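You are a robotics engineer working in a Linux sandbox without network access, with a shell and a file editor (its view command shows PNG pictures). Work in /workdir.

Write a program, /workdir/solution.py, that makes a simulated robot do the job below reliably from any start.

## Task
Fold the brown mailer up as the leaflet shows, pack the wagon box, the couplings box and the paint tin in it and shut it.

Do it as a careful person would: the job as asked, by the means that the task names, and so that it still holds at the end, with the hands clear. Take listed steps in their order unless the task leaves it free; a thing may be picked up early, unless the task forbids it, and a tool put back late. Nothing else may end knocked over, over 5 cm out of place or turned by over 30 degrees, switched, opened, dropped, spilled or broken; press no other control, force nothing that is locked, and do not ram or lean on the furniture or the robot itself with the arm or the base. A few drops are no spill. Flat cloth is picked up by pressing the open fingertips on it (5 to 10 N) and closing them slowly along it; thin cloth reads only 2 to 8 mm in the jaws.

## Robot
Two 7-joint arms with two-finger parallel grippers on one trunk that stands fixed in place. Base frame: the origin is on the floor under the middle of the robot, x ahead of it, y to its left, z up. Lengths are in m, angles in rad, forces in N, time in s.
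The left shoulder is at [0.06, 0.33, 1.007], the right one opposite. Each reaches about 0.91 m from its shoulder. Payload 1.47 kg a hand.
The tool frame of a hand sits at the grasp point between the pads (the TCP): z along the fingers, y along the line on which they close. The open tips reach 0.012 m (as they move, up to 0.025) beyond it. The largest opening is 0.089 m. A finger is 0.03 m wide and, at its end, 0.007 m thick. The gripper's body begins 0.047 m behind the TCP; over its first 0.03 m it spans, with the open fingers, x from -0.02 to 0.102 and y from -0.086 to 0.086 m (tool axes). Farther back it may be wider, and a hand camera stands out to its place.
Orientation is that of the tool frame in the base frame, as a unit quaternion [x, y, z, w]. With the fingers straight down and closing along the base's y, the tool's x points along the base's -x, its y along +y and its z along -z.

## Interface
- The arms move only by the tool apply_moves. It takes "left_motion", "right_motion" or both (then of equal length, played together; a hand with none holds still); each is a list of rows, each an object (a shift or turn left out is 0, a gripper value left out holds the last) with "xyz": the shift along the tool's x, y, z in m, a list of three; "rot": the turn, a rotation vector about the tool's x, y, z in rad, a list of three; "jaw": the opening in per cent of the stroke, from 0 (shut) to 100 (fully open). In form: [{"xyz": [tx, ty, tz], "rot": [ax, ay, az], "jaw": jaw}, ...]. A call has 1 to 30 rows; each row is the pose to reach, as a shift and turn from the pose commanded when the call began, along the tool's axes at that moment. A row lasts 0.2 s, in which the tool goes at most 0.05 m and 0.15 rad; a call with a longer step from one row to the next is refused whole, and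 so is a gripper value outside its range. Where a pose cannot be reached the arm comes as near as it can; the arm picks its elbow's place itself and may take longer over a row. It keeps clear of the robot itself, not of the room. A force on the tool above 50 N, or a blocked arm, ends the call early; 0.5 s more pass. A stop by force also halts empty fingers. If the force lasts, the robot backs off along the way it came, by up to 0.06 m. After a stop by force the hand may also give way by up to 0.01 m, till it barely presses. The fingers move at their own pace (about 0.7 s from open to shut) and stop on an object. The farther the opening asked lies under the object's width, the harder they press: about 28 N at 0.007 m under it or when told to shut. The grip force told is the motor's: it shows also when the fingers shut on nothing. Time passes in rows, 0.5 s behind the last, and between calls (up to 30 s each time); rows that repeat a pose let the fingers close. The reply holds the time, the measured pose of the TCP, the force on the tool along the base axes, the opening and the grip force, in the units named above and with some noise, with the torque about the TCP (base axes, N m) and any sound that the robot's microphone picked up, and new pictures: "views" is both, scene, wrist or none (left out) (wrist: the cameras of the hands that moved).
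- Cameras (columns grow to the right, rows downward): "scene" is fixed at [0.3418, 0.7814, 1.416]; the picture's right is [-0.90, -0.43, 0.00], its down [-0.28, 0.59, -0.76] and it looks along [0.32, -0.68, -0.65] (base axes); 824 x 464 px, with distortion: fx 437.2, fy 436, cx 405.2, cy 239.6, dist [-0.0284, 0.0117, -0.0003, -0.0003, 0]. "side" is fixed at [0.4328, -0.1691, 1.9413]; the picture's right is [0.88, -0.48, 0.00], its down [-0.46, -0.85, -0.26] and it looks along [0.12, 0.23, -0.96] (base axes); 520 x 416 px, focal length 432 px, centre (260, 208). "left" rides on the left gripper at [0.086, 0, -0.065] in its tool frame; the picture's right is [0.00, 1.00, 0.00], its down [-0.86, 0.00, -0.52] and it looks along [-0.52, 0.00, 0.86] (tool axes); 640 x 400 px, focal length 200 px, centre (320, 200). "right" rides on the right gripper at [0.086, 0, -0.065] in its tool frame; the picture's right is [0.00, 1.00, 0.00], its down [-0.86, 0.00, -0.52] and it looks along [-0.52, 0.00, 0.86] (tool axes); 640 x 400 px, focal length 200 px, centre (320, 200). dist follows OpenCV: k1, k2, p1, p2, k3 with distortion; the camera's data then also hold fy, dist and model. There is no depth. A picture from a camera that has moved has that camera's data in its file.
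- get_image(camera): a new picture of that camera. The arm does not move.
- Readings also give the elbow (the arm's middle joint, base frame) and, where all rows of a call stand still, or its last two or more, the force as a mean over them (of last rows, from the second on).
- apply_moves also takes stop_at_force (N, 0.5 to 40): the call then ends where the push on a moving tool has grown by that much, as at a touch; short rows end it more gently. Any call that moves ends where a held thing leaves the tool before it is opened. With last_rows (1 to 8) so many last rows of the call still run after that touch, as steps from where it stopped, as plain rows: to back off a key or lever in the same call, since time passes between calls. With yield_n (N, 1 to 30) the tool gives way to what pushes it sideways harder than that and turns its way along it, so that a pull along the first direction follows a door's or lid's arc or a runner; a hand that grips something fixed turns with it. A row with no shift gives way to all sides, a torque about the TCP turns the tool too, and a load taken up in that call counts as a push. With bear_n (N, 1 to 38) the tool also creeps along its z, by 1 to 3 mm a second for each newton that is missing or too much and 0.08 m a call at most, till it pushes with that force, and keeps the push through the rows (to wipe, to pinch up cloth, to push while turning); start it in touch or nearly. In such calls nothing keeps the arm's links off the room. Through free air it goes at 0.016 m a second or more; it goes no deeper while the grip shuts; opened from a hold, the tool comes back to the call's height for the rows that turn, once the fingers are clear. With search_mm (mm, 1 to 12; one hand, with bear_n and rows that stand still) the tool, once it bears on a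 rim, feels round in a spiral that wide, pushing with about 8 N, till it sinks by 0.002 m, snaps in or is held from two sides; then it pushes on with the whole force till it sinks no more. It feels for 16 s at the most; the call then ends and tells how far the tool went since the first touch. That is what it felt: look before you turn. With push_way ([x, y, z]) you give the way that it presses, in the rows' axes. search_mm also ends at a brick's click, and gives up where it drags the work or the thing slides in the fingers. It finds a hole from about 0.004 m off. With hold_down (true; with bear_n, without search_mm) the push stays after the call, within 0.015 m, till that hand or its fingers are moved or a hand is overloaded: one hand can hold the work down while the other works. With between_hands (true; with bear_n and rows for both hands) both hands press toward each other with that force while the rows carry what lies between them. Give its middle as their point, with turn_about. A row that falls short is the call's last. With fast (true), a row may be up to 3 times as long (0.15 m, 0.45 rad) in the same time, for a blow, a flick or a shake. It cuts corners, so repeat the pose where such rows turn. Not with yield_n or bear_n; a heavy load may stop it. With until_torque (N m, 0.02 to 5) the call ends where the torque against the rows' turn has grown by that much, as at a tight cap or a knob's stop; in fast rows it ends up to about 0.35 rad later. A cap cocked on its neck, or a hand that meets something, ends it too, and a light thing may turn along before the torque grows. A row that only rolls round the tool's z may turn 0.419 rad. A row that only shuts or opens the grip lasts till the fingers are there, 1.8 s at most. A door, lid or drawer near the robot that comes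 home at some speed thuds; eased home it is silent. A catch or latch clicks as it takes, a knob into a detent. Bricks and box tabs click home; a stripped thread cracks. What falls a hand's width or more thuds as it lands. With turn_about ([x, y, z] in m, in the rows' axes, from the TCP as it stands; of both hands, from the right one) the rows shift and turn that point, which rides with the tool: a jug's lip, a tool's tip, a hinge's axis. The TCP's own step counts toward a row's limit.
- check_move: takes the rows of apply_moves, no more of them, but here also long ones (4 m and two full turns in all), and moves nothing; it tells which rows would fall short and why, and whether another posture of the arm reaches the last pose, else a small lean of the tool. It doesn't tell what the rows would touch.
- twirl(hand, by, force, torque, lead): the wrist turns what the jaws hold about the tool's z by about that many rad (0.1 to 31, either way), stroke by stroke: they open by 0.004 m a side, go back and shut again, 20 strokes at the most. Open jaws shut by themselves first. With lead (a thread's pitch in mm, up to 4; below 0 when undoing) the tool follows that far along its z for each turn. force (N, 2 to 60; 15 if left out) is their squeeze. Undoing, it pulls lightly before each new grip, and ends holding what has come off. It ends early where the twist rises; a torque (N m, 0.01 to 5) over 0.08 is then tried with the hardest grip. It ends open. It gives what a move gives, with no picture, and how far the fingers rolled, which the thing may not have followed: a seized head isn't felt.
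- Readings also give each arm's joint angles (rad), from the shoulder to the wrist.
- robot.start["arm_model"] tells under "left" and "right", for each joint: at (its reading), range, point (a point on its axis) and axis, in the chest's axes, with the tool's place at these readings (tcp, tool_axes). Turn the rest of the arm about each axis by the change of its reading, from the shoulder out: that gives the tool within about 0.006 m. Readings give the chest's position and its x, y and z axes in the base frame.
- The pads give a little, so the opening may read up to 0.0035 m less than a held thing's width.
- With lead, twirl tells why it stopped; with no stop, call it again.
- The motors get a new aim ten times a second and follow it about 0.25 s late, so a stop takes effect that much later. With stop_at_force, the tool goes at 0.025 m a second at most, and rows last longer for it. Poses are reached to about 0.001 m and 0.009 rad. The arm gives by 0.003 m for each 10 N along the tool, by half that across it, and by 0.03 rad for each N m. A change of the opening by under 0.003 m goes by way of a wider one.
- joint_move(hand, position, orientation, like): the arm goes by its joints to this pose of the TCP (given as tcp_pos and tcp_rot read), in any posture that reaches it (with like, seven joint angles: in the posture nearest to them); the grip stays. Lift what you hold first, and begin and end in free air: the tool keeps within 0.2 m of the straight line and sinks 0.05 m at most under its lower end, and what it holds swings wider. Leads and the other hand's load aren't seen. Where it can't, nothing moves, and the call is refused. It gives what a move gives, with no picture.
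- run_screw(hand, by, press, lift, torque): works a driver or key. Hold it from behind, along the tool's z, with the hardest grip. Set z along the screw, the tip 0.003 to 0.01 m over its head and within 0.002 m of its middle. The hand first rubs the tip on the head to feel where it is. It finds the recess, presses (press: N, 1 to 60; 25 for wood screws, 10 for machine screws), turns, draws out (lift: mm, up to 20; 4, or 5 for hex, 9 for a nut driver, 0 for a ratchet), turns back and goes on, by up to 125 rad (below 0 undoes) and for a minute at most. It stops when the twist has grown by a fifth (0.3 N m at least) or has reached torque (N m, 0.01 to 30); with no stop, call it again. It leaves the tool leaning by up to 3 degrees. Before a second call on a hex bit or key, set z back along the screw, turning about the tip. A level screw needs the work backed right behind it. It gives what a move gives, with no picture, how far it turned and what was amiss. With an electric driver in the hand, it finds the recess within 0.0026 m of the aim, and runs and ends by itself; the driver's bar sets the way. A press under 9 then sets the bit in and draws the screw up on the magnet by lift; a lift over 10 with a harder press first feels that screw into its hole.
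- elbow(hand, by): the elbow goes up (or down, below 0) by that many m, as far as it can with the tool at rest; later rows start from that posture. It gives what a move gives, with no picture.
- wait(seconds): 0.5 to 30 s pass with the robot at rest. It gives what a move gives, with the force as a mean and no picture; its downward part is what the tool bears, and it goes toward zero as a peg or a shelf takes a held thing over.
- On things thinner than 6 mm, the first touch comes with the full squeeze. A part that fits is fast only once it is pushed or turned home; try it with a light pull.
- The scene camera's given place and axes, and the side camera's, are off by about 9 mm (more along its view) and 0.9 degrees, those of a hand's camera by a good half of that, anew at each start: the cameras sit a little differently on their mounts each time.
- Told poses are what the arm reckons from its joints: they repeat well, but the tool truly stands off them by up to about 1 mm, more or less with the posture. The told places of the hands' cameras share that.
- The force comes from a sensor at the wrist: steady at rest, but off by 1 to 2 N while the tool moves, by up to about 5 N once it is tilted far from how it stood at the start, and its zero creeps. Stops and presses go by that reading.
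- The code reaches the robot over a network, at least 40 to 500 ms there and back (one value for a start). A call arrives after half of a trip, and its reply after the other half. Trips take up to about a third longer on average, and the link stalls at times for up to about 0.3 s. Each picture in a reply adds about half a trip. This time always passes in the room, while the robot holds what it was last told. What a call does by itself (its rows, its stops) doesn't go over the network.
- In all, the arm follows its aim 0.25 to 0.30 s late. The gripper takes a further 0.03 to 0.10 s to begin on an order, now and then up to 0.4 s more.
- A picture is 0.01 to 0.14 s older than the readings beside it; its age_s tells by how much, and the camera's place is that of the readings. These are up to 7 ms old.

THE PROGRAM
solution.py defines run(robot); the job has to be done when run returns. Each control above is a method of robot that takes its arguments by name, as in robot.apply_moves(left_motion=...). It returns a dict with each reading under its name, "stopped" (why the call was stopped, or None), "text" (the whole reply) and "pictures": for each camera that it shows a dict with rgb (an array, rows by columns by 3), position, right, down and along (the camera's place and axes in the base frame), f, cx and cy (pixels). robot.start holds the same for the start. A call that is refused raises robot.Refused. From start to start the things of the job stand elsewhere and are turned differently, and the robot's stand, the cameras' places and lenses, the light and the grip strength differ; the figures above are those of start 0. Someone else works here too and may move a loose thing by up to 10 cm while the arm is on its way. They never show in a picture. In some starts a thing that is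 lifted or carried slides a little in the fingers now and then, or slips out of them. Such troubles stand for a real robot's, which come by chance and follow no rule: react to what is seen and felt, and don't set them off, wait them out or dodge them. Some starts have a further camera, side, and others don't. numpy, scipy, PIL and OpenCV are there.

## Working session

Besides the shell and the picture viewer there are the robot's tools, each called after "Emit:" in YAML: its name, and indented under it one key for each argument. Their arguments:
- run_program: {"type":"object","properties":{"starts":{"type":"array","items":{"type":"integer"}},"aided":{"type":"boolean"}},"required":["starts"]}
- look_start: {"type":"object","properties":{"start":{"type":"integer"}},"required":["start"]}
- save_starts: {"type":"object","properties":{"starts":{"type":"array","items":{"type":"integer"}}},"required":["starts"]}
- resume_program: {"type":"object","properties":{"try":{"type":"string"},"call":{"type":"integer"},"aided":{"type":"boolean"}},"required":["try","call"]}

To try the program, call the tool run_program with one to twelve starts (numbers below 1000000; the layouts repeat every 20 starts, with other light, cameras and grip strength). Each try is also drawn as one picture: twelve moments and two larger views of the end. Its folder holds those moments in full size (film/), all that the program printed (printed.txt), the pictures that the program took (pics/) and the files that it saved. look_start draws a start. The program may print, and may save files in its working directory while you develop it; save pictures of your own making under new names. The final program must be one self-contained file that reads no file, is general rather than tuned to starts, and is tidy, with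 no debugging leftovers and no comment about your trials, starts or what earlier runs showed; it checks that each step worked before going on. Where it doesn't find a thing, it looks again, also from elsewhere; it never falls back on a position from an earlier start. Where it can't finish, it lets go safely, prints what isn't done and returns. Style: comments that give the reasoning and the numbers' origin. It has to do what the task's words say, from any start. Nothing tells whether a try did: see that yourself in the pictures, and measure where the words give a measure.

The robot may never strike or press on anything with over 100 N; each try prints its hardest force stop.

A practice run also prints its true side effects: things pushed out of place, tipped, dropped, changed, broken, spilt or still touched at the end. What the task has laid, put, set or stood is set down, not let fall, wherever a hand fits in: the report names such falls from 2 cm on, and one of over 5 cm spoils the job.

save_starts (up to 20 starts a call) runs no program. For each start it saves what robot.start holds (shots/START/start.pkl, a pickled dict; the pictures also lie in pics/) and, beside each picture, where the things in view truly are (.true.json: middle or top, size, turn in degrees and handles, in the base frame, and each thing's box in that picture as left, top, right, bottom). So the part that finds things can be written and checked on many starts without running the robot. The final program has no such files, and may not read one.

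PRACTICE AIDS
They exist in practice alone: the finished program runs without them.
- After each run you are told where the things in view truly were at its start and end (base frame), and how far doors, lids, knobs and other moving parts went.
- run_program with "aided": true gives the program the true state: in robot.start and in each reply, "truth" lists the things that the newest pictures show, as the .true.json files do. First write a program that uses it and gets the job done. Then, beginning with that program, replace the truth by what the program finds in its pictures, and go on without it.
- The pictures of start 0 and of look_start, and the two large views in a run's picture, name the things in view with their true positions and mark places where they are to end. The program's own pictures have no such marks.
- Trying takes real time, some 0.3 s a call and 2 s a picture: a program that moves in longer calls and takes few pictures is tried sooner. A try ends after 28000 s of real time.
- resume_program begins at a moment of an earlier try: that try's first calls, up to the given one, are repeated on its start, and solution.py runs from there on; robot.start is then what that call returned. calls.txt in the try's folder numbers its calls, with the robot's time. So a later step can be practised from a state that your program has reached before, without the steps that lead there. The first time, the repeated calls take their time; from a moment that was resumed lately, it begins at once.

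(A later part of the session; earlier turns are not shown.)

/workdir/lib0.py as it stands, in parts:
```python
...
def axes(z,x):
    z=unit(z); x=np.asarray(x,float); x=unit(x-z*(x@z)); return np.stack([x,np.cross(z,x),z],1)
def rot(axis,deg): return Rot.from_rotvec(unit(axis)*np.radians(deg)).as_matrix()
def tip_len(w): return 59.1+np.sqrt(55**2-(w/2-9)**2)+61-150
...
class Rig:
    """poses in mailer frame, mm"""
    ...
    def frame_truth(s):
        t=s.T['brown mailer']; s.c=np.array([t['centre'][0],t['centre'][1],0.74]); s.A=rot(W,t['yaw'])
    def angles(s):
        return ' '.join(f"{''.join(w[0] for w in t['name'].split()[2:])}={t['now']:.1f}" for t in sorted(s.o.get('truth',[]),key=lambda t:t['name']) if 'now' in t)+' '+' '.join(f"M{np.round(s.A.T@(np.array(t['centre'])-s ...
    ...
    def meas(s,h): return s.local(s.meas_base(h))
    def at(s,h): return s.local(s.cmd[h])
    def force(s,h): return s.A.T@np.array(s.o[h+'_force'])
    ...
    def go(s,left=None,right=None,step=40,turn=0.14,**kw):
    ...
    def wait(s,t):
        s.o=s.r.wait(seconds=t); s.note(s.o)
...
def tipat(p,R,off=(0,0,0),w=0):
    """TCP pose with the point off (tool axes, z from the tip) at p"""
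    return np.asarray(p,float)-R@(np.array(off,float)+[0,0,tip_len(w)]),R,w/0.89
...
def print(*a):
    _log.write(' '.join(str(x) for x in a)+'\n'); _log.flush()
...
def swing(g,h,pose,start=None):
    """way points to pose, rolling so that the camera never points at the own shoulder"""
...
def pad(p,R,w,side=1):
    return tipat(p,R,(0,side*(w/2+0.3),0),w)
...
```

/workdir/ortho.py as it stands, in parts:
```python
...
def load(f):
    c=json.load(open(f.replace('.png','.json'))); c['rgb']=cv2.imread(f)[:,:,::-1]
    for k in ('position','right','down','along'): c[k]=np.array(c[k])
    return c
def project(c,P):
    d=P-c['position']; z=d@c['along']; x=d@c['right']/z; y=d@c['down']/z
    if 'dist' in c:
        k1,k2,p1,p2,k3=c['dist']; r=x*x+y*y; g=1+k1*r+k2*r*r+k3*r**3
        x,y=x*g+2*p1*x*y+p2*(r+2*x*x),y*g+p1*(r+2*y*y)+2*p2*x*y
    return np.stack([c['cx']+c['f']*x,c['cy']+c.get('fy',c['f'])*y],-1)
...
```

```bash
cd /workdir
cat > layout.py <<'E'
import numpy as np, cv2, json, glob
from ortho import *
tiles=[]
S=2.6 # mm per px
X,Y=np.meshgrid(np.arange(1150,100,-S)/1000,np.arange(650,-500,-S)/1000,indexing='ij')
P=np.stack([X,Y,np.full_like(X,0.742)],-1)
for s in range(20):
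    out=np.zeros(X.shape+(3,),np.uint8)
    for cam in ('side','scene'):
        f=f'shots/{s}/pics/000_{cam}.png'
        if not glob.glob(f): continue
        c=load(f); uv=project(c,P).astype(np.float32)
        im=cv2.remap(c['rgb'],uv[...,0],uv[...,1],cv2.INTER_LINEAR)
        h,w=c['rgb'].shape[:2]
        ok=(uv[...,0]>0)&(uv[...,0]<w-1)&(uv[...,1]>0)&(uv[...,1]<h-1)&((P-c['position'])@c['along']>0)
        out[ok]=im[ok]
    for x in (200,300,400,600,800): cv2.line(out,(0,int((1150-x)/S)),(15,int((1150-x)/S)),(255,255,0)); cv2.putText(out,str(x),(16,int((1150-x)/S)+3),0,0.35,(255,255,0))
    cv2.line(out,(int(650/S),out.shape[0]-15),(int(650/S),out.shape[0]),(255,255,0))
    cv2.putText(out,str(s),(5,20),0,0.7,(0,255,0),2)
    tiles.append(out)
for k in range(2):
    t=tiles[k*10:k*10+10]+[tiles[0]*0]*2
    cv2.imwrite(f'pics/lay{k}.png',np.vstack([np.hstack(t[i*4:i*4+4]) for i in range(3)])[:,:,::-1])
E
python3 layout.py; python3 - <<'E'
import json,glob
for s in range(20):
    th={}
    for f in glob.glob(f'/workdir/shots/{s}/pics/*.true.json'):
        for t in json.load(open(f))['things']: th[t['name']]=t
    print(s,[(n,t.get('centre'),t.get('yaw')) for n,t in th.items() if 'mailer' not in n and n not in('wagon box','paint tin','goods board')])
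E
```

```text
0 [('couplings box', [0.693, -0.135, 0.756], 151.0)]
1 [('couplings box', [0.641, -0.23, 0.756], -22.0)]
2 [('couplings box', [0.427, -0.131, 0.756], 79.0)]
3 [('couplings box', [0.458, -0.271, 0.756], 167.0)]
4 [('couplings box', [0.632, -0.226, 0.756], -70.0)]
5 [('couplings box', [0.415, -0.191, 0.756], -13.0)]
6 [('couplings box', [0.595, -0.231, 0.756], -33.0)]
7 [('couplings box', [0.592, -0.109, 0.756], 146.0)]
8 [('couplings box', [0.398, -0.191, 0.756], -135.0)]
9 [('couplings box', [0.598, -0.196, 0.756], 174.0)]
10 [('couplings box', [0.569, -0.251, 0.756], 89.0)]
11 [('couplings box', [0.428, -0.276, 0.756], -174.0)]
12 [('couplings box', [0.615, -0.164, 0.756], 8.0)]
13 [('couplings box', [0.433, -0.147, 0.756], -25.0)]
14 [('couplings box', [0.662, -0.09, 0.756], 11.0)]
15 [('couplings box', [0.421, -0.192, 0.756], -87.0)]
16 [('couplings box', [0.436, -0.188, 0.756], -30.0)]
17 [('couplings box', [0.58, -0.191, 0.756], -158.0)]
18 [('couplings box', [0.636, -0.205, 0.756], 98.0)]
19 [('couplings box', [0.643, -0.247, 0.756], 106.0)]
```

View /workdir/pics/lay0.png

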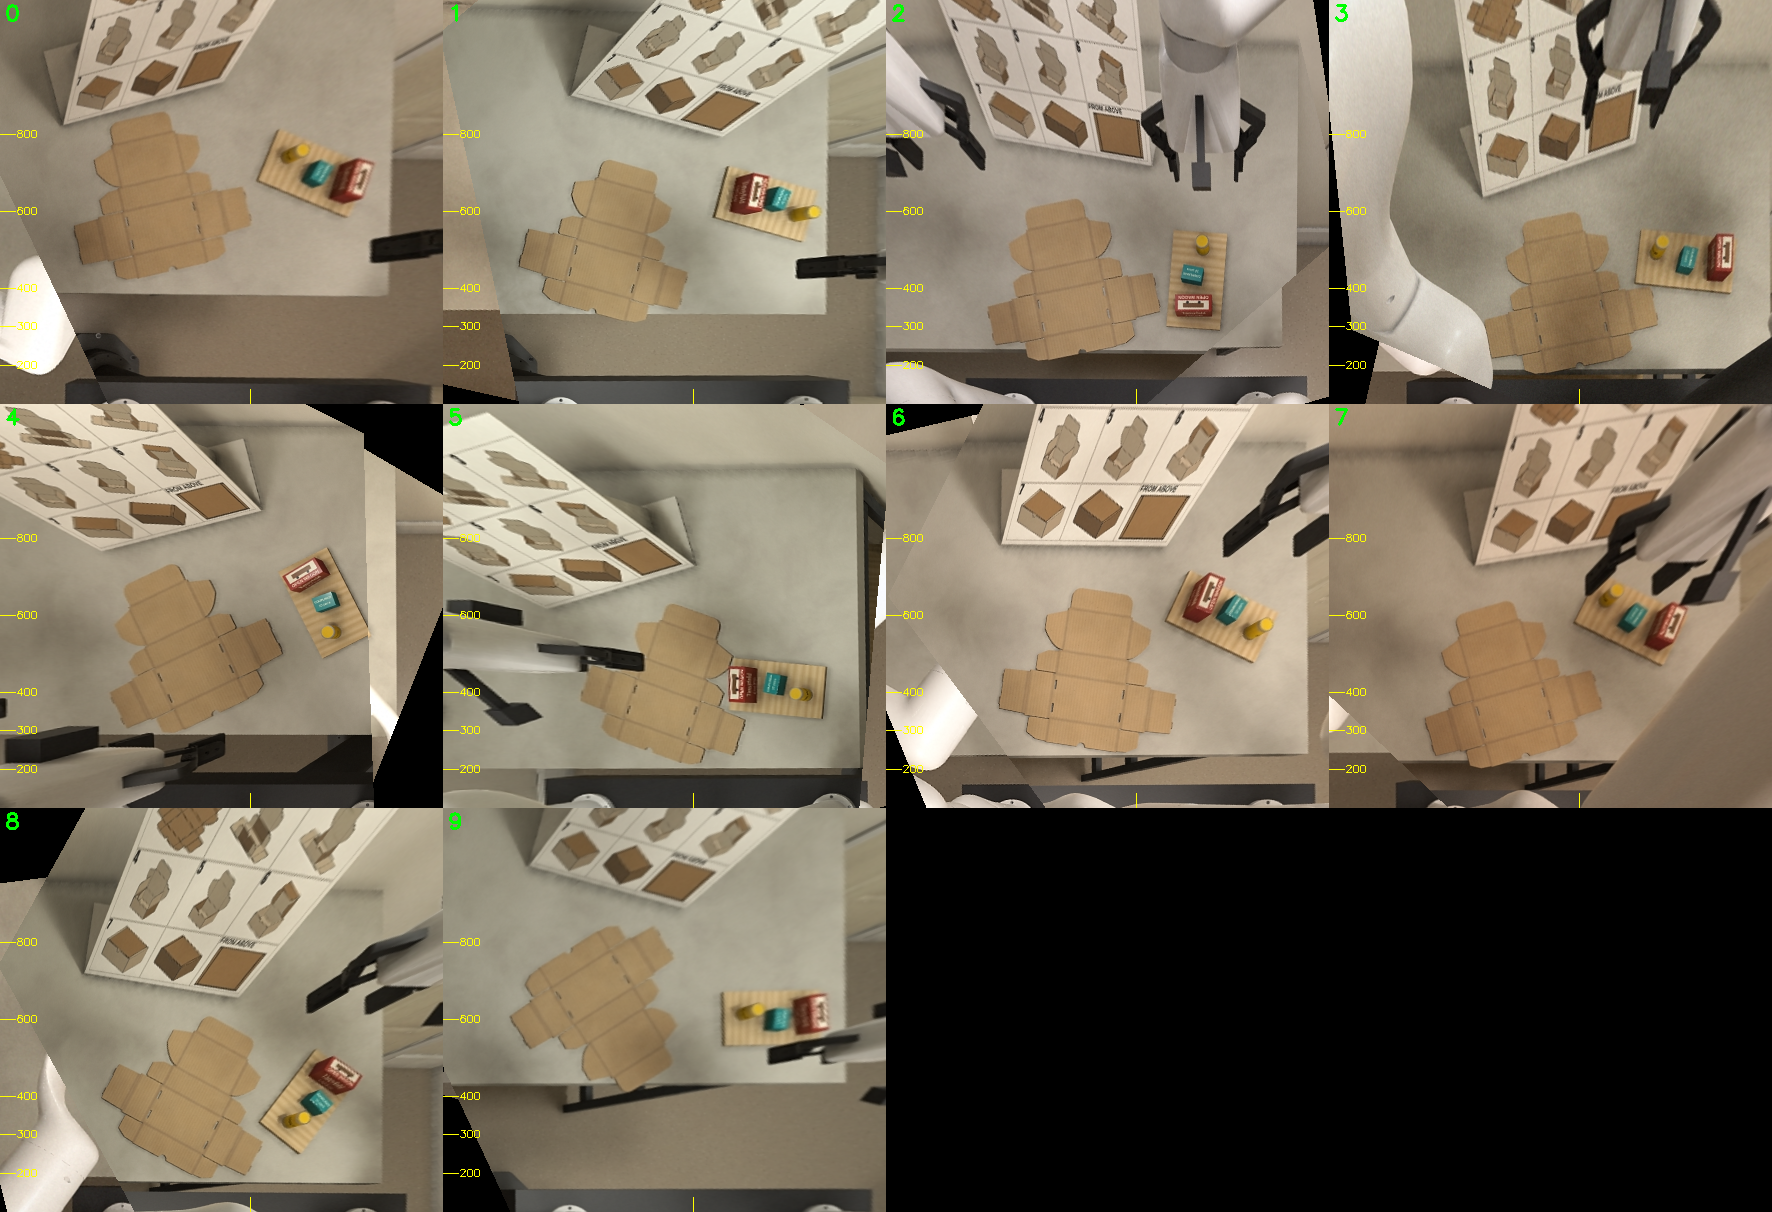

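View /workdir/pics/lay1.png

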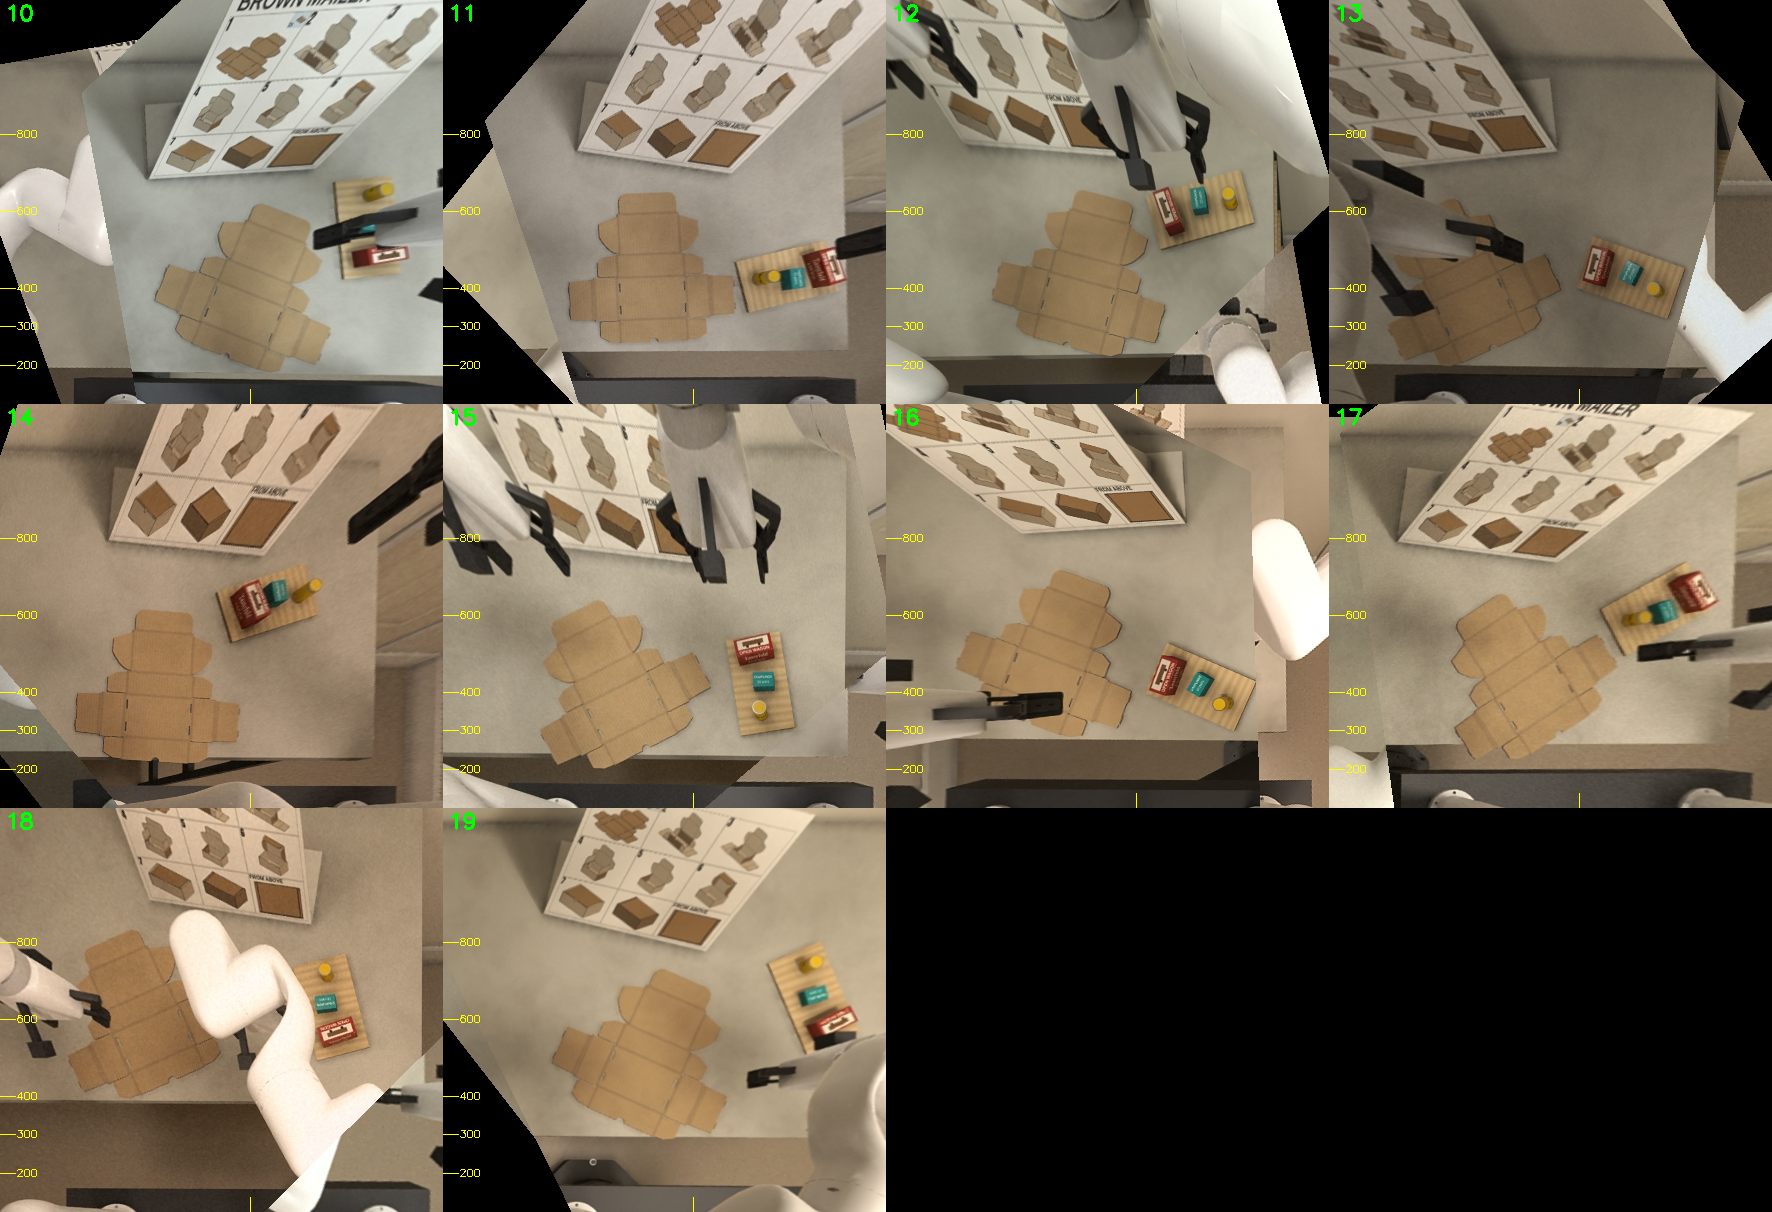

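```bash
cd /workdir
cat > exp.py <<'E'
def run(robot):
    g=Rig(robot); g.frame_truth()
    RL=rot(V,-35)@axes(-W,V)
    R0=axes(-W,U)   # y = z x x = -V : +y finger is the front one
    RR=rot(U,3.5)@R0
    g.go(left=swing(g,"left",tipat((-50,22,220),RL)),right=swing(g,"right",pad((300,-100,220),RR,89)))
    g.go(left=[tipat((-5,22,120),RL),tipat((-5,22,12),RL)],right=[pad((30,-125,120),RR,89),pad((30,-126,6),RR,89)])
    g.go(right=[pad((30,-126,-4),RR,89)],stop_at_force=3,step=1)
    dz=g.at('right')[0][2]-pad((30,-126,0),RR,89)[0][2]; print('dz',dz)
    g.go(left=[tipat((-5,22,-2),RL)],stop_at_force=3,step=2); 
    p,R=g.at('left'); H=[(p-15*W,R)]
    g.go(left=H,step=3); g.say('hold',['left'])
    P=lambda v,z,b=3.5,w=89: pad((30,v,z+dz),rot(U,b)@R0,w)
    def say(t):
        p,R=g.meas('right'); q=p+R@[0,44.8,tip_len(89)]
        print(t,'tip',q[1:]-[0,dz],'F',g.force('right')[1:],'H',g.force('left'),g.angles(),g.o['stopped'] or '')
    g.go(left=H,right=[P(-123,-0.8),P(-102,-0.8)],step=2); say('push')
    arc=lambda a,r,b: P(-56.5-r*np.cos(np.radians(a)),r*np.sin(np.radians(a))+4*np.cos(np.radians(a)),b)
    for a,b in ((3,4),(8,6),(15,12),(22,18),(30,24),(38,30),(46,30),(55,30),(65,30),(75,30)):
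        g.go(left=H,right=[arc(a,45,b)],step=3); say(a)
    g.go(left=H,right=[arc(75,55,30),arc(60,60,30),arc(45,65,30),arc(30,75,30)],step=4); say('rel')
E
cat lib0.py exp.py > solution.py
```

```text
(no output)
```

Emit:
run_program:
  starts: [4]
  aided: true

```text
start 4: the program ran to its end; ended at 38 s after 18 calls; force stops 1, the hardest at 50 N; side effects: mailer is still touched; picture: runs/024_start4/film.png
truly, at the start (base frame, m): brown mailer middle [0.45, 0.115, 0.741], turned -64.0 degrees; wagon box middle [0.698, -0.181, 0.761], turned -59.0 degrees; brown mailer inside top [0.453, 0.116, 0.743], turned -64.0 degrees; couplings box middle [0.632, -0.226, 0.756], turned -70.0 degrees; paint tin middle [0.556, -0.243, 0.761], turned -63.0 degrees; brown mailer left outer wall middle [0.395, 0.226, 0.741], turned to -0.0 degrees (shut 90.0, open 0.0); brown mailer left back ear middle [0.476, 0.255, 0.741], turned to 0.0 degrees (shut 90.0, open 0.0); brown mailer left wall top middle [0.381, 0.257, 0.741], turned to 0.0 degrees (shut 90.0, open 0.0); brown mailer back wall middle [0.528, 0.153, 0.741], turned to -0.0 degrees (shut 90.0, open 0.0); brown mailer left front ear middle [0.322, 0.181, 0.741], turned to -0.0 degrees (shut 90.0, open 0.0); brown mailer front wall middle [0.372, 0.077, 0.741], turned to 0.0 degrees (shut 90.0, open 0.0); brown mailer left inner wall middle [0.366, 0.287, 0.741], turned to 0.0 degrees (shut 90.0, open 0.0); brown mailer left lid wing middle [0.56, 0.284, 0.741], turned to 0.0 degrees (shut 90.0, open 0.0); brown mailer lid middle [0.605, 0.19, 0.741], turned to -0.0 degrees (shut 90.0, open 0.0); brown mailer right outer wall middle [0.504, 0.003, 0.741], turned to -0.0 degrees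 (shut 90.0, open 0.0); brown mailer right back ear middle [0.577, 0.049, 0.741], turned to 0.0 degrees (shut 90.0, open 0.0)
truly, at the end (base frame, m): brown mailer middle [0.461, 0.115, 0.741], turned -63.0 degrees; wagon box middle [0.698, -0.181, 0.761], turned -59.0 degrees; brown mailer inside top [0.464, 0.116, 0.743], turned -63.0 degrees; couplings box middle [0.632, -0.226, 0.756], turned -70.0 degrees; paint tin middle [0.556, -0.243, 0.761], turned -63.0 degrees; brown mailer front wall middle [0.387, 0.078, 0.758], turned to 32.6 degrees (shut 90.0, open 0.0); brown mailer back wall middle [0.538, 0.154, 0.742], turned to 0.2 degrees (shut 90.0, open 0.0); brown mailer left outer wall middle [0.405, 0.225, 0.742], turned to 0.4 degrees (shut 90.0, open 0.0); brown mailer right front ear middle [0.44, -0.024, 0.757], turned to 0.0 degrees (shut 90.0, open 0.0); brown mailer left back ear middle [0.485, 0.256, 0.742], turned to 0.0 degrees (shut 90.0, open 0.0); brown mailer left front ear middle [0.336, 0.181, 0.757], turned to 0.0 degrees (shut 90.0, open 0.0); brown mailer left wall top middle [0.389, 0.256, 0.742], turned to -0.0 degrees (shut 90.0, open 0.0); brown mailer right outer wall middle [0.516, 0.004, 0.742], turned to 0.1 degrees (shut 90.0, open 0.0); brown mailer right back ear middle [0.589, 0.051, 0.742], turned to 0.1 degrees (shut 90.0, open 0.0); brown mailer lid middle [0.615, 0.192, 0.742], turned to -0.1 degrees (shut 90.0, open 0.0); brown mailer left inner wall middle [0.374, 0.285, 0.742], turned to -0.0 degrees (shut 90.0, open 0.0)
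truly, parts that move: brown mailer left outer wall turns from 90 (shut) to 0 (open) degrees: -0 at the start, -0 to 0.4 on the way, 0.4 at the end; brown mailer left back ear turns from 90 (shut) to 0 (open) degrees: 0 at the start, 0 to 0 on the way, 0 at the end; brown mailer left wall top turns from 90 (shut) to 0 (open) degrees: 0 at the start, 0 to 0 on the way, -0 at the end; brown mailer back wall turns from 90 (shut) to 0 (open) degrees: -0 at the start, -0 to 0.2 on the way, 0.2 at the end; brown mailer left front ear turns from 90 (shut) to 0 (open) degrees: -0 at the start, -0 to -0 on the way, 0 at the end; brown mailer front wall turns from 90 (shut) to 0 (open) degrees: 0 at the start, 0 to 67.1 on the way, 32.6 at the end; brown mailer left inner wall turns from 90 (shut) to 0 (open) degrees: 0 at the start, 0 to 0 on the way, -0 at the end; brown mailer left lid wing turns from 90 (shut) to 0 (open) degrees: 0 at the start, 0 to 0 on the way, 0 at the end
```

```bash
cd /workdir; ./lg
```

```text
runs/024_start4
dz 0.4786833971596156
hold t=18 L p[-18.6 22.2 23.5] e[0.5 0.5 13.3] F[-7.9 -7.8 30.7] | M[1. 0. 1.] -64.0 0 | 
push tip [-115.8 0. ] F [0. 0.1] H [-0.3 -1. 3.2] M[3. 2. 1.] -64.0 0 stopped in row 9 (left hand): the force on the tool passed its limit at 50 N (the readings are from after the stop); the commanded pose is now the measured one
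3 tip [-108.8 2.9] F [-11.1 -0.1] H [-5.7 -0.5 30.2] fw=2.4 low=0.4 M[4. 7. 1.] -63.0 0 
8 tip [-108.2 6.4] F [-10.6 -0.6] H [-5.3 -0.1 30.2] fw=5.7 low=0.4 M[5. 8. 1.] -63.0 0 
15 tip [-106.9 11.7] F [-9.2 -0.5] H [-5.6 0.1 30.2] fw=10.7 low=0.4 M[5. 8. 1.] -63.0 0 
22 tip [-105.3 16.5] F [-8.8 -1.1] H [-5.1 0.7 29.8] fw=14.8 low=0.4 M[5. 8. 1.] -63.0 0 
30 tip [-102.7 22.9] F [-9.7 0.1] H [-4.5 1.3 28.6] fw=20.9 low=0.4 M[5. 9. 1.] -63.0 0 
38 tip [-99.6 29.1] F [-11.8 2.4] H [-4.6 1.5 29.1] fw=27.0 low=0.4 M[5. 9. 1.] -63.0 0 
46 tip [-96.1 34.6] F [-13.2 4.6] H [-4.1 2. 28.2] fw=33.0 low=0.4 M[5. 9. 1.] -63.0 0 
55 tip [-91.5 40. ] F [-16.4 9.3] H [-4.3 2.6 28. ] fw=39.4 low=0.4 M[4. 9. 1.] -63.0 0 
65 tip [-84.6 47. ] F [-17.9 15.7] H [-4. 3.2 27.6] fw=48.8 low=0.4 M[5. 10. 1.] -63.0 0 
75 tip [-70.8 45.3] F [-3.2 2.9] H [-4.6 3.1 28.2] fw=67.1 low=0.4 M[5. 10. 1.] -63.0 0 
rel tip [-121.2 41.2] F [0.9 0.4] H [-3.6 2.7 27.6] fw=32.6 low=0.4 M[5. 10. 1.] -63.0 0 
```

```bash
cd /workdir
cat > exp.py <<'E'
def run(robot):
    g=Rig(robot); g.frame_truth()
    p,R=g.meas('left'); H=[(p-7*W+[0,5,0],R)]
    R0=axes(-W,U)
    P=lambda a,r,b: tipat((30,-56.5-r*np.cos(np.radians(a))-5*np.sin(np.radians(a)),1.5+r*np.sin(np.radians(a))),rot(U,b)@R0)
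    def say(t):
        print(t,'t',g.o['time'],'F',g.force('right')[1:],'H',g.force('left'),g.angles(),g.o['stopped'] or '')
    g.go(left=H,right=[P(15,75,35)],step=8); say('in')
    last=15
    for a,t in ((90,0),(90,10),(90,25),(120,0),(140,0),(155,0),(155,20)):
        b=35
        g.go(left=H,right=[P(x,52,b) for x in list(np.arange(last,a,15))+[a]],step=12); say(a)
        for i in range(t//5): g.go(left=H,right=[P(a,52,b)]*23)
        if t: say('  held')
        last=max(30,a-75)
        g.go(left=H,right=[P(x,52,b) for x in list(np.arange(a-15,last,-15))+[last]],step=12); say('   rel')
    g.wait(30); g.say('30s',[])
E
cat lib0.py exp.py > solution.py
```

```text
(no output)
```

Emit:
resume_program:
  try: "runs/024_start4"
  call: 18
  aided: true

```text
start 4: the program ran to its end; ended at 166 s after 27 calls; force stops 2, the hardest at 50 N; side effects: mailer is still touched; picture: runs/025_start4/film.png
truly, at the start (base frame, m): brown mailer middle [0.45, 0.115, 0.741], turned -64.0 degrees; wagon box middle [0.698, -0.181, 0.761], turned -59.0 degrees; brown mailer inside top [0.453, 0.116, 0.743], turned -64.0 degrees; couplings box middle [0.632, -0.226, 0.756], turned -70.0 degrees; paint tin middle [0.556, -0.243, 0.761], turned -63.0 degrees; brown mailer left outer wall middle [0.395, 0.226, 0.741], turned to -0.0 degrees (shut 90.0, open 0.0); brown mailer left back ear middle [0.476, 0.255, 0.741], turned to 0.0 degrees (shut 90.0, open 0.0); brown mailer left wall top middle [0.381, 0.257, 0.741], turned to 0.0 degrees (shut 90.0, open 0.0); brown mailer back wall middle [0.528, 0.153, 0.741], turned to -0.0 degrees (shut 90.0, open 0.0); brown mailer left front ear middle [0.322, 0.181, 0.741], turned to -0.0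 degrees (shut 90.0, open 0.0); brown mailer front wall middle [0.372, 0.077, 0.741], turned to 0.0 degrees (shut 90.0, open 0.0); brown mailer left inner wall middle [0.366, 0.287, 0.741], turned to 0.0 degrees (shut 90.0, open 0.0); brown mailer left lid wing middle [0.56, 0.284, 0.741], turned to 0.0 degrees (shut 90.0, open 0.0); brown mailer lid middle [0.605, 0.19, 0.741], turned to -0.0 degrees (shut 90.0, open 0.0); brown mailer right outer wall middle [0.504, 0.003, 0.741], turned to -0.0 degrees (shut 90.0, open 0.0); brown mailer right back ear middle [0.577, 0.049, 0.741], turned to 0.0 degrees (shut 90.0, open 0.0)
truly, at the end (base frame, m): brown mailer middle [0.466, 0.113, 0.741], turned -63.0 degrees; wagon box middle [0.698, -0.181, 0.761], turned -59.0 degrees; brown mailer inside top [0.47, 0.115, 0.743], turned -63.0 degrees; couplings box middle [0.632, -0.226, 0.756], turned -70.0 degrees; paint tin middle [0.556, -0.243, 0.761], turned -63.0 degrees; brown mailer front wall middle [0.391, 0.076, 0.754], turned to 23.9 degrees (shut 90.0, open 0.0); brown mailer back wall middle [0.544, 0.152, 0.741], turned to 0.0 degrees (shut 90.0, open 0.0); brown mailer left outer wall middle [0.411, 0.224, 0.742], turned to 0.3 degrees (shut 90.0, open 0.0); brown mailer right front ear middle [0.444, -0.027, 0.753], turned to 0.0 degrees (shut 90.0, open 0.0); brown mailer left back ear middle [0.491, 0.254, 0.742], turned to 0.0 degrees (shut 90.0, open 0.0); brown mailer left wall top middle [0.395, 0.254, 0.742], turned to -0.0 degrees (shut 90.0, open 0.0); brown mailer left front ear middle [0.34, 0.179, 0.753], turned to -0.0 degrees (shut 90.0, open 0.0); brown mailer right outer wall middle [0.522, 0.003, 0.742], turned to 0.0 degrees (shut 90.0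, open 0.0); brown mailer right back ear middle [0.594, 0.049, 0.742], turned to 0.1 degrees (shut 90.0, open 0.0); brown mailer lid middle [0.62, 0.191, 0.742], turned to -0.0 degrees (shut 90.0, open 0.0); brown mailer left inner wall middle [0.38, 0.284, 0.742], turned to -0.0 degrees (shut 90.0, open 0.0)
truly, parts that move: brown mailer left outer wall turns from 90 (shut) to 0 (open) degrees: -0 at the start, -0 to 0.4 on the way, 0.3 at the end; brown mailer left back ear turns from 90 (shut) to 0 (open) degrees: 0 at the start, 0 to 0 on the way, 0 at the end; brown mailer left wall top turns from 90 (shut) to 0 (open) degrees: 0 at the start, 0 to 0 on the way, -0 at the end; brown mailer back wall turns from 90 (shut) to 0 (open) degrees: -0 at the start, -0 to 0.2 on the way, 0 at the end; brown mailer left front ear turns from 90 (shut) to 0 (open) degrees: -0 at the start, -0 to -0 on the way, -0 at the end; brown mailer front wall turns from 90 (shut) to 0 (open) degrees: 0 at the start, 0 to 67.1 on the way, 23.9 at the end; brown mailer left inner wall turns from 90 (shut) to 0 (open) degrees: 0 at the start, 0 to 0 on the way, -0 at the end; brown mailer left lid wing turns from 90 (shut) to 0 (open) degrees: 0 at the start, 0 to 0 on the way, 0 at the end
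```

```bash
cd /workdir; ./lg
```

```text
runs/025_start4
in t 39.6 F [1.1 0.4] H [-0.6 -0.9 4. ] fw=32.5 low=0.3 M[1. 0. 1.] -63.0 0 stopped in row 5 (left hand): the force on the tool passed its limit at 50 N (the readings are from after the stop); the commanded pose is now the measured one
90 t 42.8 F [1. 0.3] H [-2.4 -4.9 19.8] fw=23.9 low=0.4 M[4. 3. 1.] -63.0 0 
 rel t 45.0 F [1.5 1.2] H [-2.8 -4.6 20.1] fw=21.0 low=0.4 M[4. 3. 1.] -63.0 0 
90 t 47.4 F [0.7 0.1] H [-2.4 -4.6 20.1] fw=23.8 low=0.4 M[4. 3. 1.] -63.0 0 
 held t 57.9 F [0.8 0.7] H [-2.2 -4.1 19.8] fw=23.9 low=0.4 M[4. 3. 1.] -63.0 0 
 rel t 60.1 F [0.9 1.4] H [-2.1 -4. 19.5] fw=21.2 low=0.4 M[4. 3. 1.] -63.0 0 
90 t 62.5 F [1. 0.7] H [-2. -4.1 20.1] fw=23.8 low=0.4 M[4. 3. 1.] -63.0 0 
 held t 88.7 F [0.7 0.5] H [-1.4 -3.1 19.4] fw=23.9 low=0.4 M[4. 4. 1.] -63.0 0 
 rel t 91.1 F [0.9 1.2] H [-1.3 -3.2 19.3] fw=20.8 low=0.4 M[4. 4. 1.] -63.0 0 
120 t 94.3 F [0.6 0.6] H [-1.4 -3.4 19.7] fw=23.8 low=0.4 M[4. 4. 1.] -63.0 0 
 rel t 96.9 F [0.7 0.4] H [-0.6 -2.8 18.9] fw=23.8 low=0.4 M[4. 4. 1.] -63.0 0 
140 t 100.4 F [0.6 0.6] H [-1. -2.8 18.8] fw=23.9 low=0.4 M[4. 4. 1.] -63.0 0 
 rel t 103.0 F [0.8 0.8] H [-0.9 -3. 19. ] fw=23.9 low=0.4 M[4. 4. 1.] -63.0 0 
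155 t 106.2 F [1. 0.7] H [-0.9 -3.1 18.8] fw=23.9 low=0.4 M[4. 4. 1.] -63.0 0 
 rel t 108.8 F [1.1 0.8] H [-0.5 -2.3 18. ] fw=23.9 low=0.4 M[4. 4. 1.] -63.0 0 
155 t 111.7 F [0.6 0.6] H [-1.2 -3. 19.1] fw=23.9 low=0.4 M[4. 4. 1.] -63.0 0 
 held t 132.6 F [0.6 0.4] H [-0.6 -2.6 18.4] fw=23.9 low=0.4 M[4. 4. 1.] -63.0 0 
 rel t 135.2 F [1.2 0.4] H [-0.6 -1.9 18.4] fw=23.9 low=0.4 M[4. 4. 1.] -63.0 0 
30s t=166 | fw=23.9 low=0.3 M[4. 4. 1.] -63.0 0 | 
```

```bash
cd /workdir
cat > exp.py <<'E'
def run(robot):
    g=Rig(robot); g.frame_truth()
    RL=rot(V,-35)@axes(-W,V)
    R0=axes(-W,U)   # y = z x x = -V : +y finger is the front one
    RR=rot(U,3.5)@R0
    g.go(left=swing(g,"left",tipat((-50,22,220),RL)),right=swing(g,"right",pad((300,-100,220),RR,89)))
    g.go(left=[tipat((-5,22,120),RL),tipat((-5,22,12),RL)],right=[pad((30,-125,120),RR,89),pad((30,-126,6),RR,89)])
    F0=g.force('left'); print('F0',F0)
    g.go(right=[pad((30,-126,-4),RR,89)],stop_at_force=3,step=1)
    dz=g.at('right')[0][2]-pad((30,-126,0),RR,89)[0][2]; print('dz',dz)
    g.go(left=[tipat((-5,22,-2),RL)],stop_at_force=3,step=2); 
    p,R=g.at('left'); H=[(p-10*W,R)]
    g.go(left=H,step=3); g.say('hold',['left'])
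    H=[(p-10*W+(g.force('left')-F0-[0,4,0])*[1,1,0]/1.8,R)]
    g.go(left=H,step=3); g.say('hold',['left'])
    P=lambda v,z,b=3.5,w=89: pad((30,v,z+dz),rot(U,b)@R0,w)
    def say(t):
        print(t,'t',g.o['time'],'F',g.force('right')[1:],'H',g.force('left'),g.angles(),g.o['stopped'] or '')
    g.go(left=H,right=[P(-123,-0.8),P(-106,-0.8)],step=2); say('push')
    arc=lambda a,r,b: P(-56.5-r*np.cos(np.radians(a)),r*np.sin(np.radians(a))+4*np.cos(np.radians(a)),b)
    for a,r,b in ((8,49,6),(15,49,12),(22,49,18),(30,50,24),(40,51,30),(50,53,30)):
        g.go(left=H,right=[arc(a,r,b)],step=3); say(a)
    g.go(left=H,right=[arc(45,62,30),arc(30,75,30)],step=4); say('rel')
    P=lambda a,r,b: tipat((30,-56.5-r*np.cos(np.radians(a))-5*np.sin(np.radians(a)),1.5+r*np.sin(np.radians(a))),rot(U,b)@R0)
    g.go(left=H,right=[P(10,100,35)],step=8)
    g.go(left=H,right=[P(6,75,35),P(10,52,35)],step=8); say('in')
    last=15
    for a,t in ((90,0),(90,10),(90,25),(120,0),(140,0),(155,0),(155,20)):
        b=35
        g.go(left=H,right=[P(x,52,b) for x in list(np.arange(last,a,15))+[a]],step=12); say(a)
        for i in range(t//5): g.go(left=H,right=[P(a,52,b)]*23)
        if t: say('  held')
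        last=max(30,a-75)
        g.go(left=H,right=[P(x,52,b) for x in list(np.arange(a-15,last,-15))+[last]],step=12); say('   rel')
    g.wait(30); g.say('30s',[])
E
cat lib0.py exp.py > solution.py
```

```text
(no output)
```

Emit:
run_program:
  starts: [4]
  aided: true

```text
start 4: the program ran to its end; ended at 164 s after 43 calls; force stops 0; side effects: mailer is still touched; picture: runs/026_start4/film.png
truly, at the start (base frame, m): brown mailer middle [0.45, 0.115, 0.741], turned -64.0 degrees; wagon box middle [0.698, -0.181, 0.761], turned -59.0 degrees; brown mailer inside top [0.453, 0.116, 0.743], turned -64.0 degrees; couplings box middle [0.632, -0.226, 0.756], turned -70.0 degrees; paint tin middle [0.556, -0.243, 0.761], turned -63.0 degrees; brown mailer left outer wall middle [0.395, 0.226, 0.741], turned to -0.0 degrees (shut 90.0, open 0.0); brown mailer left back ear middle [0.476, 0.255, 0.741], turned to 0.0 degrees (shut 90.0, open 0.0); brown mailer left wall top middle [0.381, 0.257, 0.741], turned to 0.0 degrees (shut 90.0, open 0.0); brown mailer back wall middle [0.528, 0.153, 0.741], turned to -0.0 degrees (shut 90.0, open 0.0); brown mailer left front ear middle [0.322, 0.181, 0.741], turned to -0.0 degrees (shut 90.0, open 0.0); brown mailer front wall middle [0.372, 0.077, 0.741], turned to 0.0 degrees (shut 90.0, open 0.0); brown mailer left inner wall middle [0.366, 0.287, 0.741], turned to 0.0 degrees (shut 90.0, open 0.0); brown mailer left lid wing middle [0.56, 0.284, 0.741], turned to 0.0 degrees (shut 90.0, open 0.0); brown mailer lid middle [0.605, 0.19, 0.741], turned to -0.0 degrees (shut 90.0, open 0.0); brown mailer right outer wall middle [0.504, 0.003, 0.741], turned to -0.0 degrees (shut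 90.0, open 0.0); brown mailer right back ear middle [0.577, 0.049, 0.741], turned to 0.0 degrees (shut 90.0, open 0.0)
truly, at the end (base frame, m): brown mailer middle [0.454, 0.116, 0.741], turned -63.0 degrees; wagon box middle [0.698, -0.181, 0.761], turned -59.0 degrees; brown mailer inside top [0.457, 0.118, 0.743], turned -63.0 degrees; couplings box middle [0.632, -0.226, 0.756], turned -70.0 degrees; paint tin middle [0.556, -0.243, 0.761], turned -63.0 degrees; brown mailer front wall middle [0.377, 0.077, 0.742], turned to 0.1 degrees (shut 90.0, open 0.0); brown mailer back wall middle [0.531, 0.156, 0.741], turned to 0.0 degrees (shut 90.0, open 0.0); brown mailer left outer wall middle [0.397, 0.227, 0.742], turned to 0.7 degrees (shut 90.0, open 0.0); brown mailer right front ear middle [0.43, -0.025, 0.742], turned to 0.0 degrees (shut 90.0, open 0.0); brown mailer left back ear middle [0.477, 0.258, 0.742], turned to 0.0 degrees (shut 90.0, open 0.0); brown mailer left wall top middle [0.381, 0.257, 0.742], turned to -0.1 degrees (shut 90.0, open 0.0); brown mailer left front ear middle [0.325, 0.179, 0.742], turned to 0.0 degrees (shut 90.0, open 0.0); brown mailer right outer wall middle [0.511, 0.006, 0.742], turned to 0.0 degrees (shut 90.0, open 0.0); brown mailer right back ear middle [0.583, 0.054, 0.742], turned to 0.0 degrees (shut 90.0, open 0.0); brown mailer lid middle [0.607, 0.196, 0.742], turned to -0.0 degrees (shut 90.0, open 0.0); brown mailer right wall top middle [0.526, -0.024, 0.742], turned to -0.0 degrees (shut 90.0, open 0.0)
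truly, parts that move: brown mailer left outer wall turns from 90 (shut) to 0 (open) degrees: -0 at the start, -0 to 0.9 on the way, 0.7 at the end; brown mailer left back ear turns from 90 (shut) to 0 (open) degrees: 0 at the start, 0 to 0 on the way, 0 at the end; brown mailer left wall top turns from 90 (shut) to 0 (open) degrees: 0 at the start, -0.1 to 0 on the way, -0.1 at the end; brown mailer back wall turns from 90 (shut) to 0 (open) degrees: -0 at the start, -0 to 0.1 on the way, 0 at the end; brown mailer left front ear turns from 90 (shut) to 0 (open) degrees: -0 at the start, -0 to -0 on the way, 0 at the end; brown mailer front wall turns from 90 (shut) to 0 (open) degrees: 0 at the start, 0 to 12.4 on the way, 0.1 at the end; brown mailer left inner wall turns from 90 (shut) to 0 (open) degrees: 0 at the start, 0 to 0 on the way, -0 at the end; brown mailer left lid wing turns from 90 (shut) to 0 (open) degrees: 0 at the start, 0 to 0 on the way, 0 at the end
```

```bash
cd /workdir; ./lg
```

```text
runs/026_start4
F0 [0.4 -0.2 -0.2]
dz 0.4786833971596156
hold t=18 L p[-18.5 22.4 23.5] e[0.2 0.4 8.4] F[-5.5 -5.8 21.5] | M[1. -0. 1.] -64.0 0 | 
hold t=19 L p[-18.6 22.2 23.6] e[3.2 5.6 8.5] F[1.2 3.4 15.4] | M[1. -0. 1.] -64.0 0 | 
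push t 21.6 F [-12.7 7. ] H [0.5 4.5 14.1] low=0.5 M[-0. 2. 1.] -63.0 0 
8 t 23.3 F [-7.9 -0.3] H [-0.5 3.8 15.3] fw=6.9 low=0.8 M[-0. 4. 1.] -63.0 0 
15 t 24.7 F [-6.8 -1.7] H [-0.8 4.1 15. ] fw=12.4 low=0.8 M[-0. 4. 1.] -63.0 0 
22 t 26.3 F [0.7 0. ] H [-0.3 3.9 15.4] low=0.9 M[0. 5. 1.] -63.0 0 
30 t 27.7 F [0.5 0.4] H [-0.2 3.8 14.8] low=0.9 M[0. 5. 1.] -63.0 0 
40 t 29.4 F [0.7 0.6] H [-0. 4. 14.4] low=0.9 M[0. 5. 1.] -63.0 0 
50 t 30.6 F [0.6 0.8] H [-0.4 4.1 15. ] low=0.8 M[0. 5. 1.] -63.0 0 
rel t 33.1 F [0.7 0.5] H [-0.5 3.8 15.1] low=0.8 M[-0. 4. 1.] -63.0 0 
in t 38.1 F [0.5 0.6] H [-0.1 3.4 15. ] low=0.8 M[-0. 4. 1.] -63.0 0 
90 t 40.9 F [0.5 0.7] H [-0.8 3.1 15.9] low=0.8 M[-0. 4. 1.] -63.0 0 
 rel t 43.1 F [0.6 1. ] H [-0.7 3.2 15.3] low=0.8 M[-0. 4. 1.] -63.0 0 
90 t 45.6 F [1.4 0.9] H [-0.7 2.8 15.4] low=0.8 M[-0. 4. 1.] -63.0 0 
 held t 56.0 F [0.9 0.5] H [-0.4 3.1 15.2] low=0.8 M[-0. 4. 1.] -63.0 0 
 rel t 58.3 F [1.1 0.5] H [-0.3 3. 14.9] low=0.8 M[-0. 4. 1.] -63.0 0 
90 t 60.7 F [0.6 0.5] H [-0.7 2.5 15.7] low=0.8 M[-0. 4. 1.] -63.0 0 
 held t 86.8 F [0.9 0.7] H [-0.4 2.3 15.7] low=0.8 M[-0. 4. 1.] -63.0 0 
 rel t 89.1 F [0.4 0.2] H [-0.2 2.2 15.2] low=0.8 M[-0. 4. 1.] -63.0 0 
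120 t 92.3 F [0.8 0.6] H [-0.2 1.9 15.4] low=0.8 M[-0. 4. 1.] -63.0 0 
 rel t 94.9 F [0.5 0.7] H [-0. 1.8 15.7] low=0.8 M[-0. 4. 1.] -63.0 0 
140 t 98.3 F [0.5 0.8] H [-0.5 1.2 16.7] low=0.8 M[-0. 4. 1.] -63.0 0 
 rel t 101.0 F [0.8 0.5] H [0. 1.9 15.8] low=0.8 M[-0. 4. 1.] -63.0 0 
155 t 104.2 F [0.8 0.5] H [-0.2 2.1 15.6] low=0.8 M[-0. 4. 1.] -63.0 0 
 rel t 106.8 F [0.7 0.6] H [0.4 1.9 15.2] low=0.8 M[-0. 4. 1.] -63.0 0 
155 t 109.6 F [0.9 0.6] H [-0.5 1.2 16.2] low=0.8 M[-0. 4. 1.] -63.0 0 
 held t 130.5 F [0.8 0.5] H [-0.2 1.1 15.7] low=0.7 M[-0. 4. 1.] -63.0 0 
 rel t 133.2 F [1. 0.9] H [0.4 1.6 15.1] low=0.7 M[1. 4. 1.] -63.0 0 
30s t=164 | low=0.7 M[1. 4. 1.] -63.0 0 | 
```

```bash
cd /workdir; cat > exp.py <<'E'
def run(robot):
    g=Rig(robot); g.frame_truth()
    p,R=g.meas('left'); H=[(p+3*W,R)]
    R0=axes(-W,U)
    def say(t):
        print(t,'t',g.o['time'],'F',g.force('right')[1:],g.angles(),g.o['stopped'] or '')
    P=lambda a,r,b: tipat((30,-56.5-r*np.cos(np.radians(a))-5*np.sin(np.radians(a)),1.5+r*np.sin(np.radians(a))),rot(U,b)@R0)
    g.go(left=H,right=[P(12,110,35)],step=8)
    g.go(left=H,right=[P(10,75,35),P(15,52,35)],step=8); say('in')
    last=15
    for a,t in ((90,0),(90,20),(120,0),(140,0),(155,0),(155,20)):
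        b=35
        g.go(left=H,right=[P(x,52,b) for x in list(np.arange(last,a,15))+[a]],step=12); say(a)
        for i in range(t//5): g.go(left=H,right=[P(a,52,b)]*23)
        if t: say('  held')
        last=max(30,a-75)
        g.go(left=H,right=[P(x,52,b) for x in list(np.arange(a-15,last,-15))+[last]],step=12); say('   rel')
    g.wait(30); g.say('30s',[])
E
cat lib0.py exp.py > solution.py
```

```text
(no output)
```

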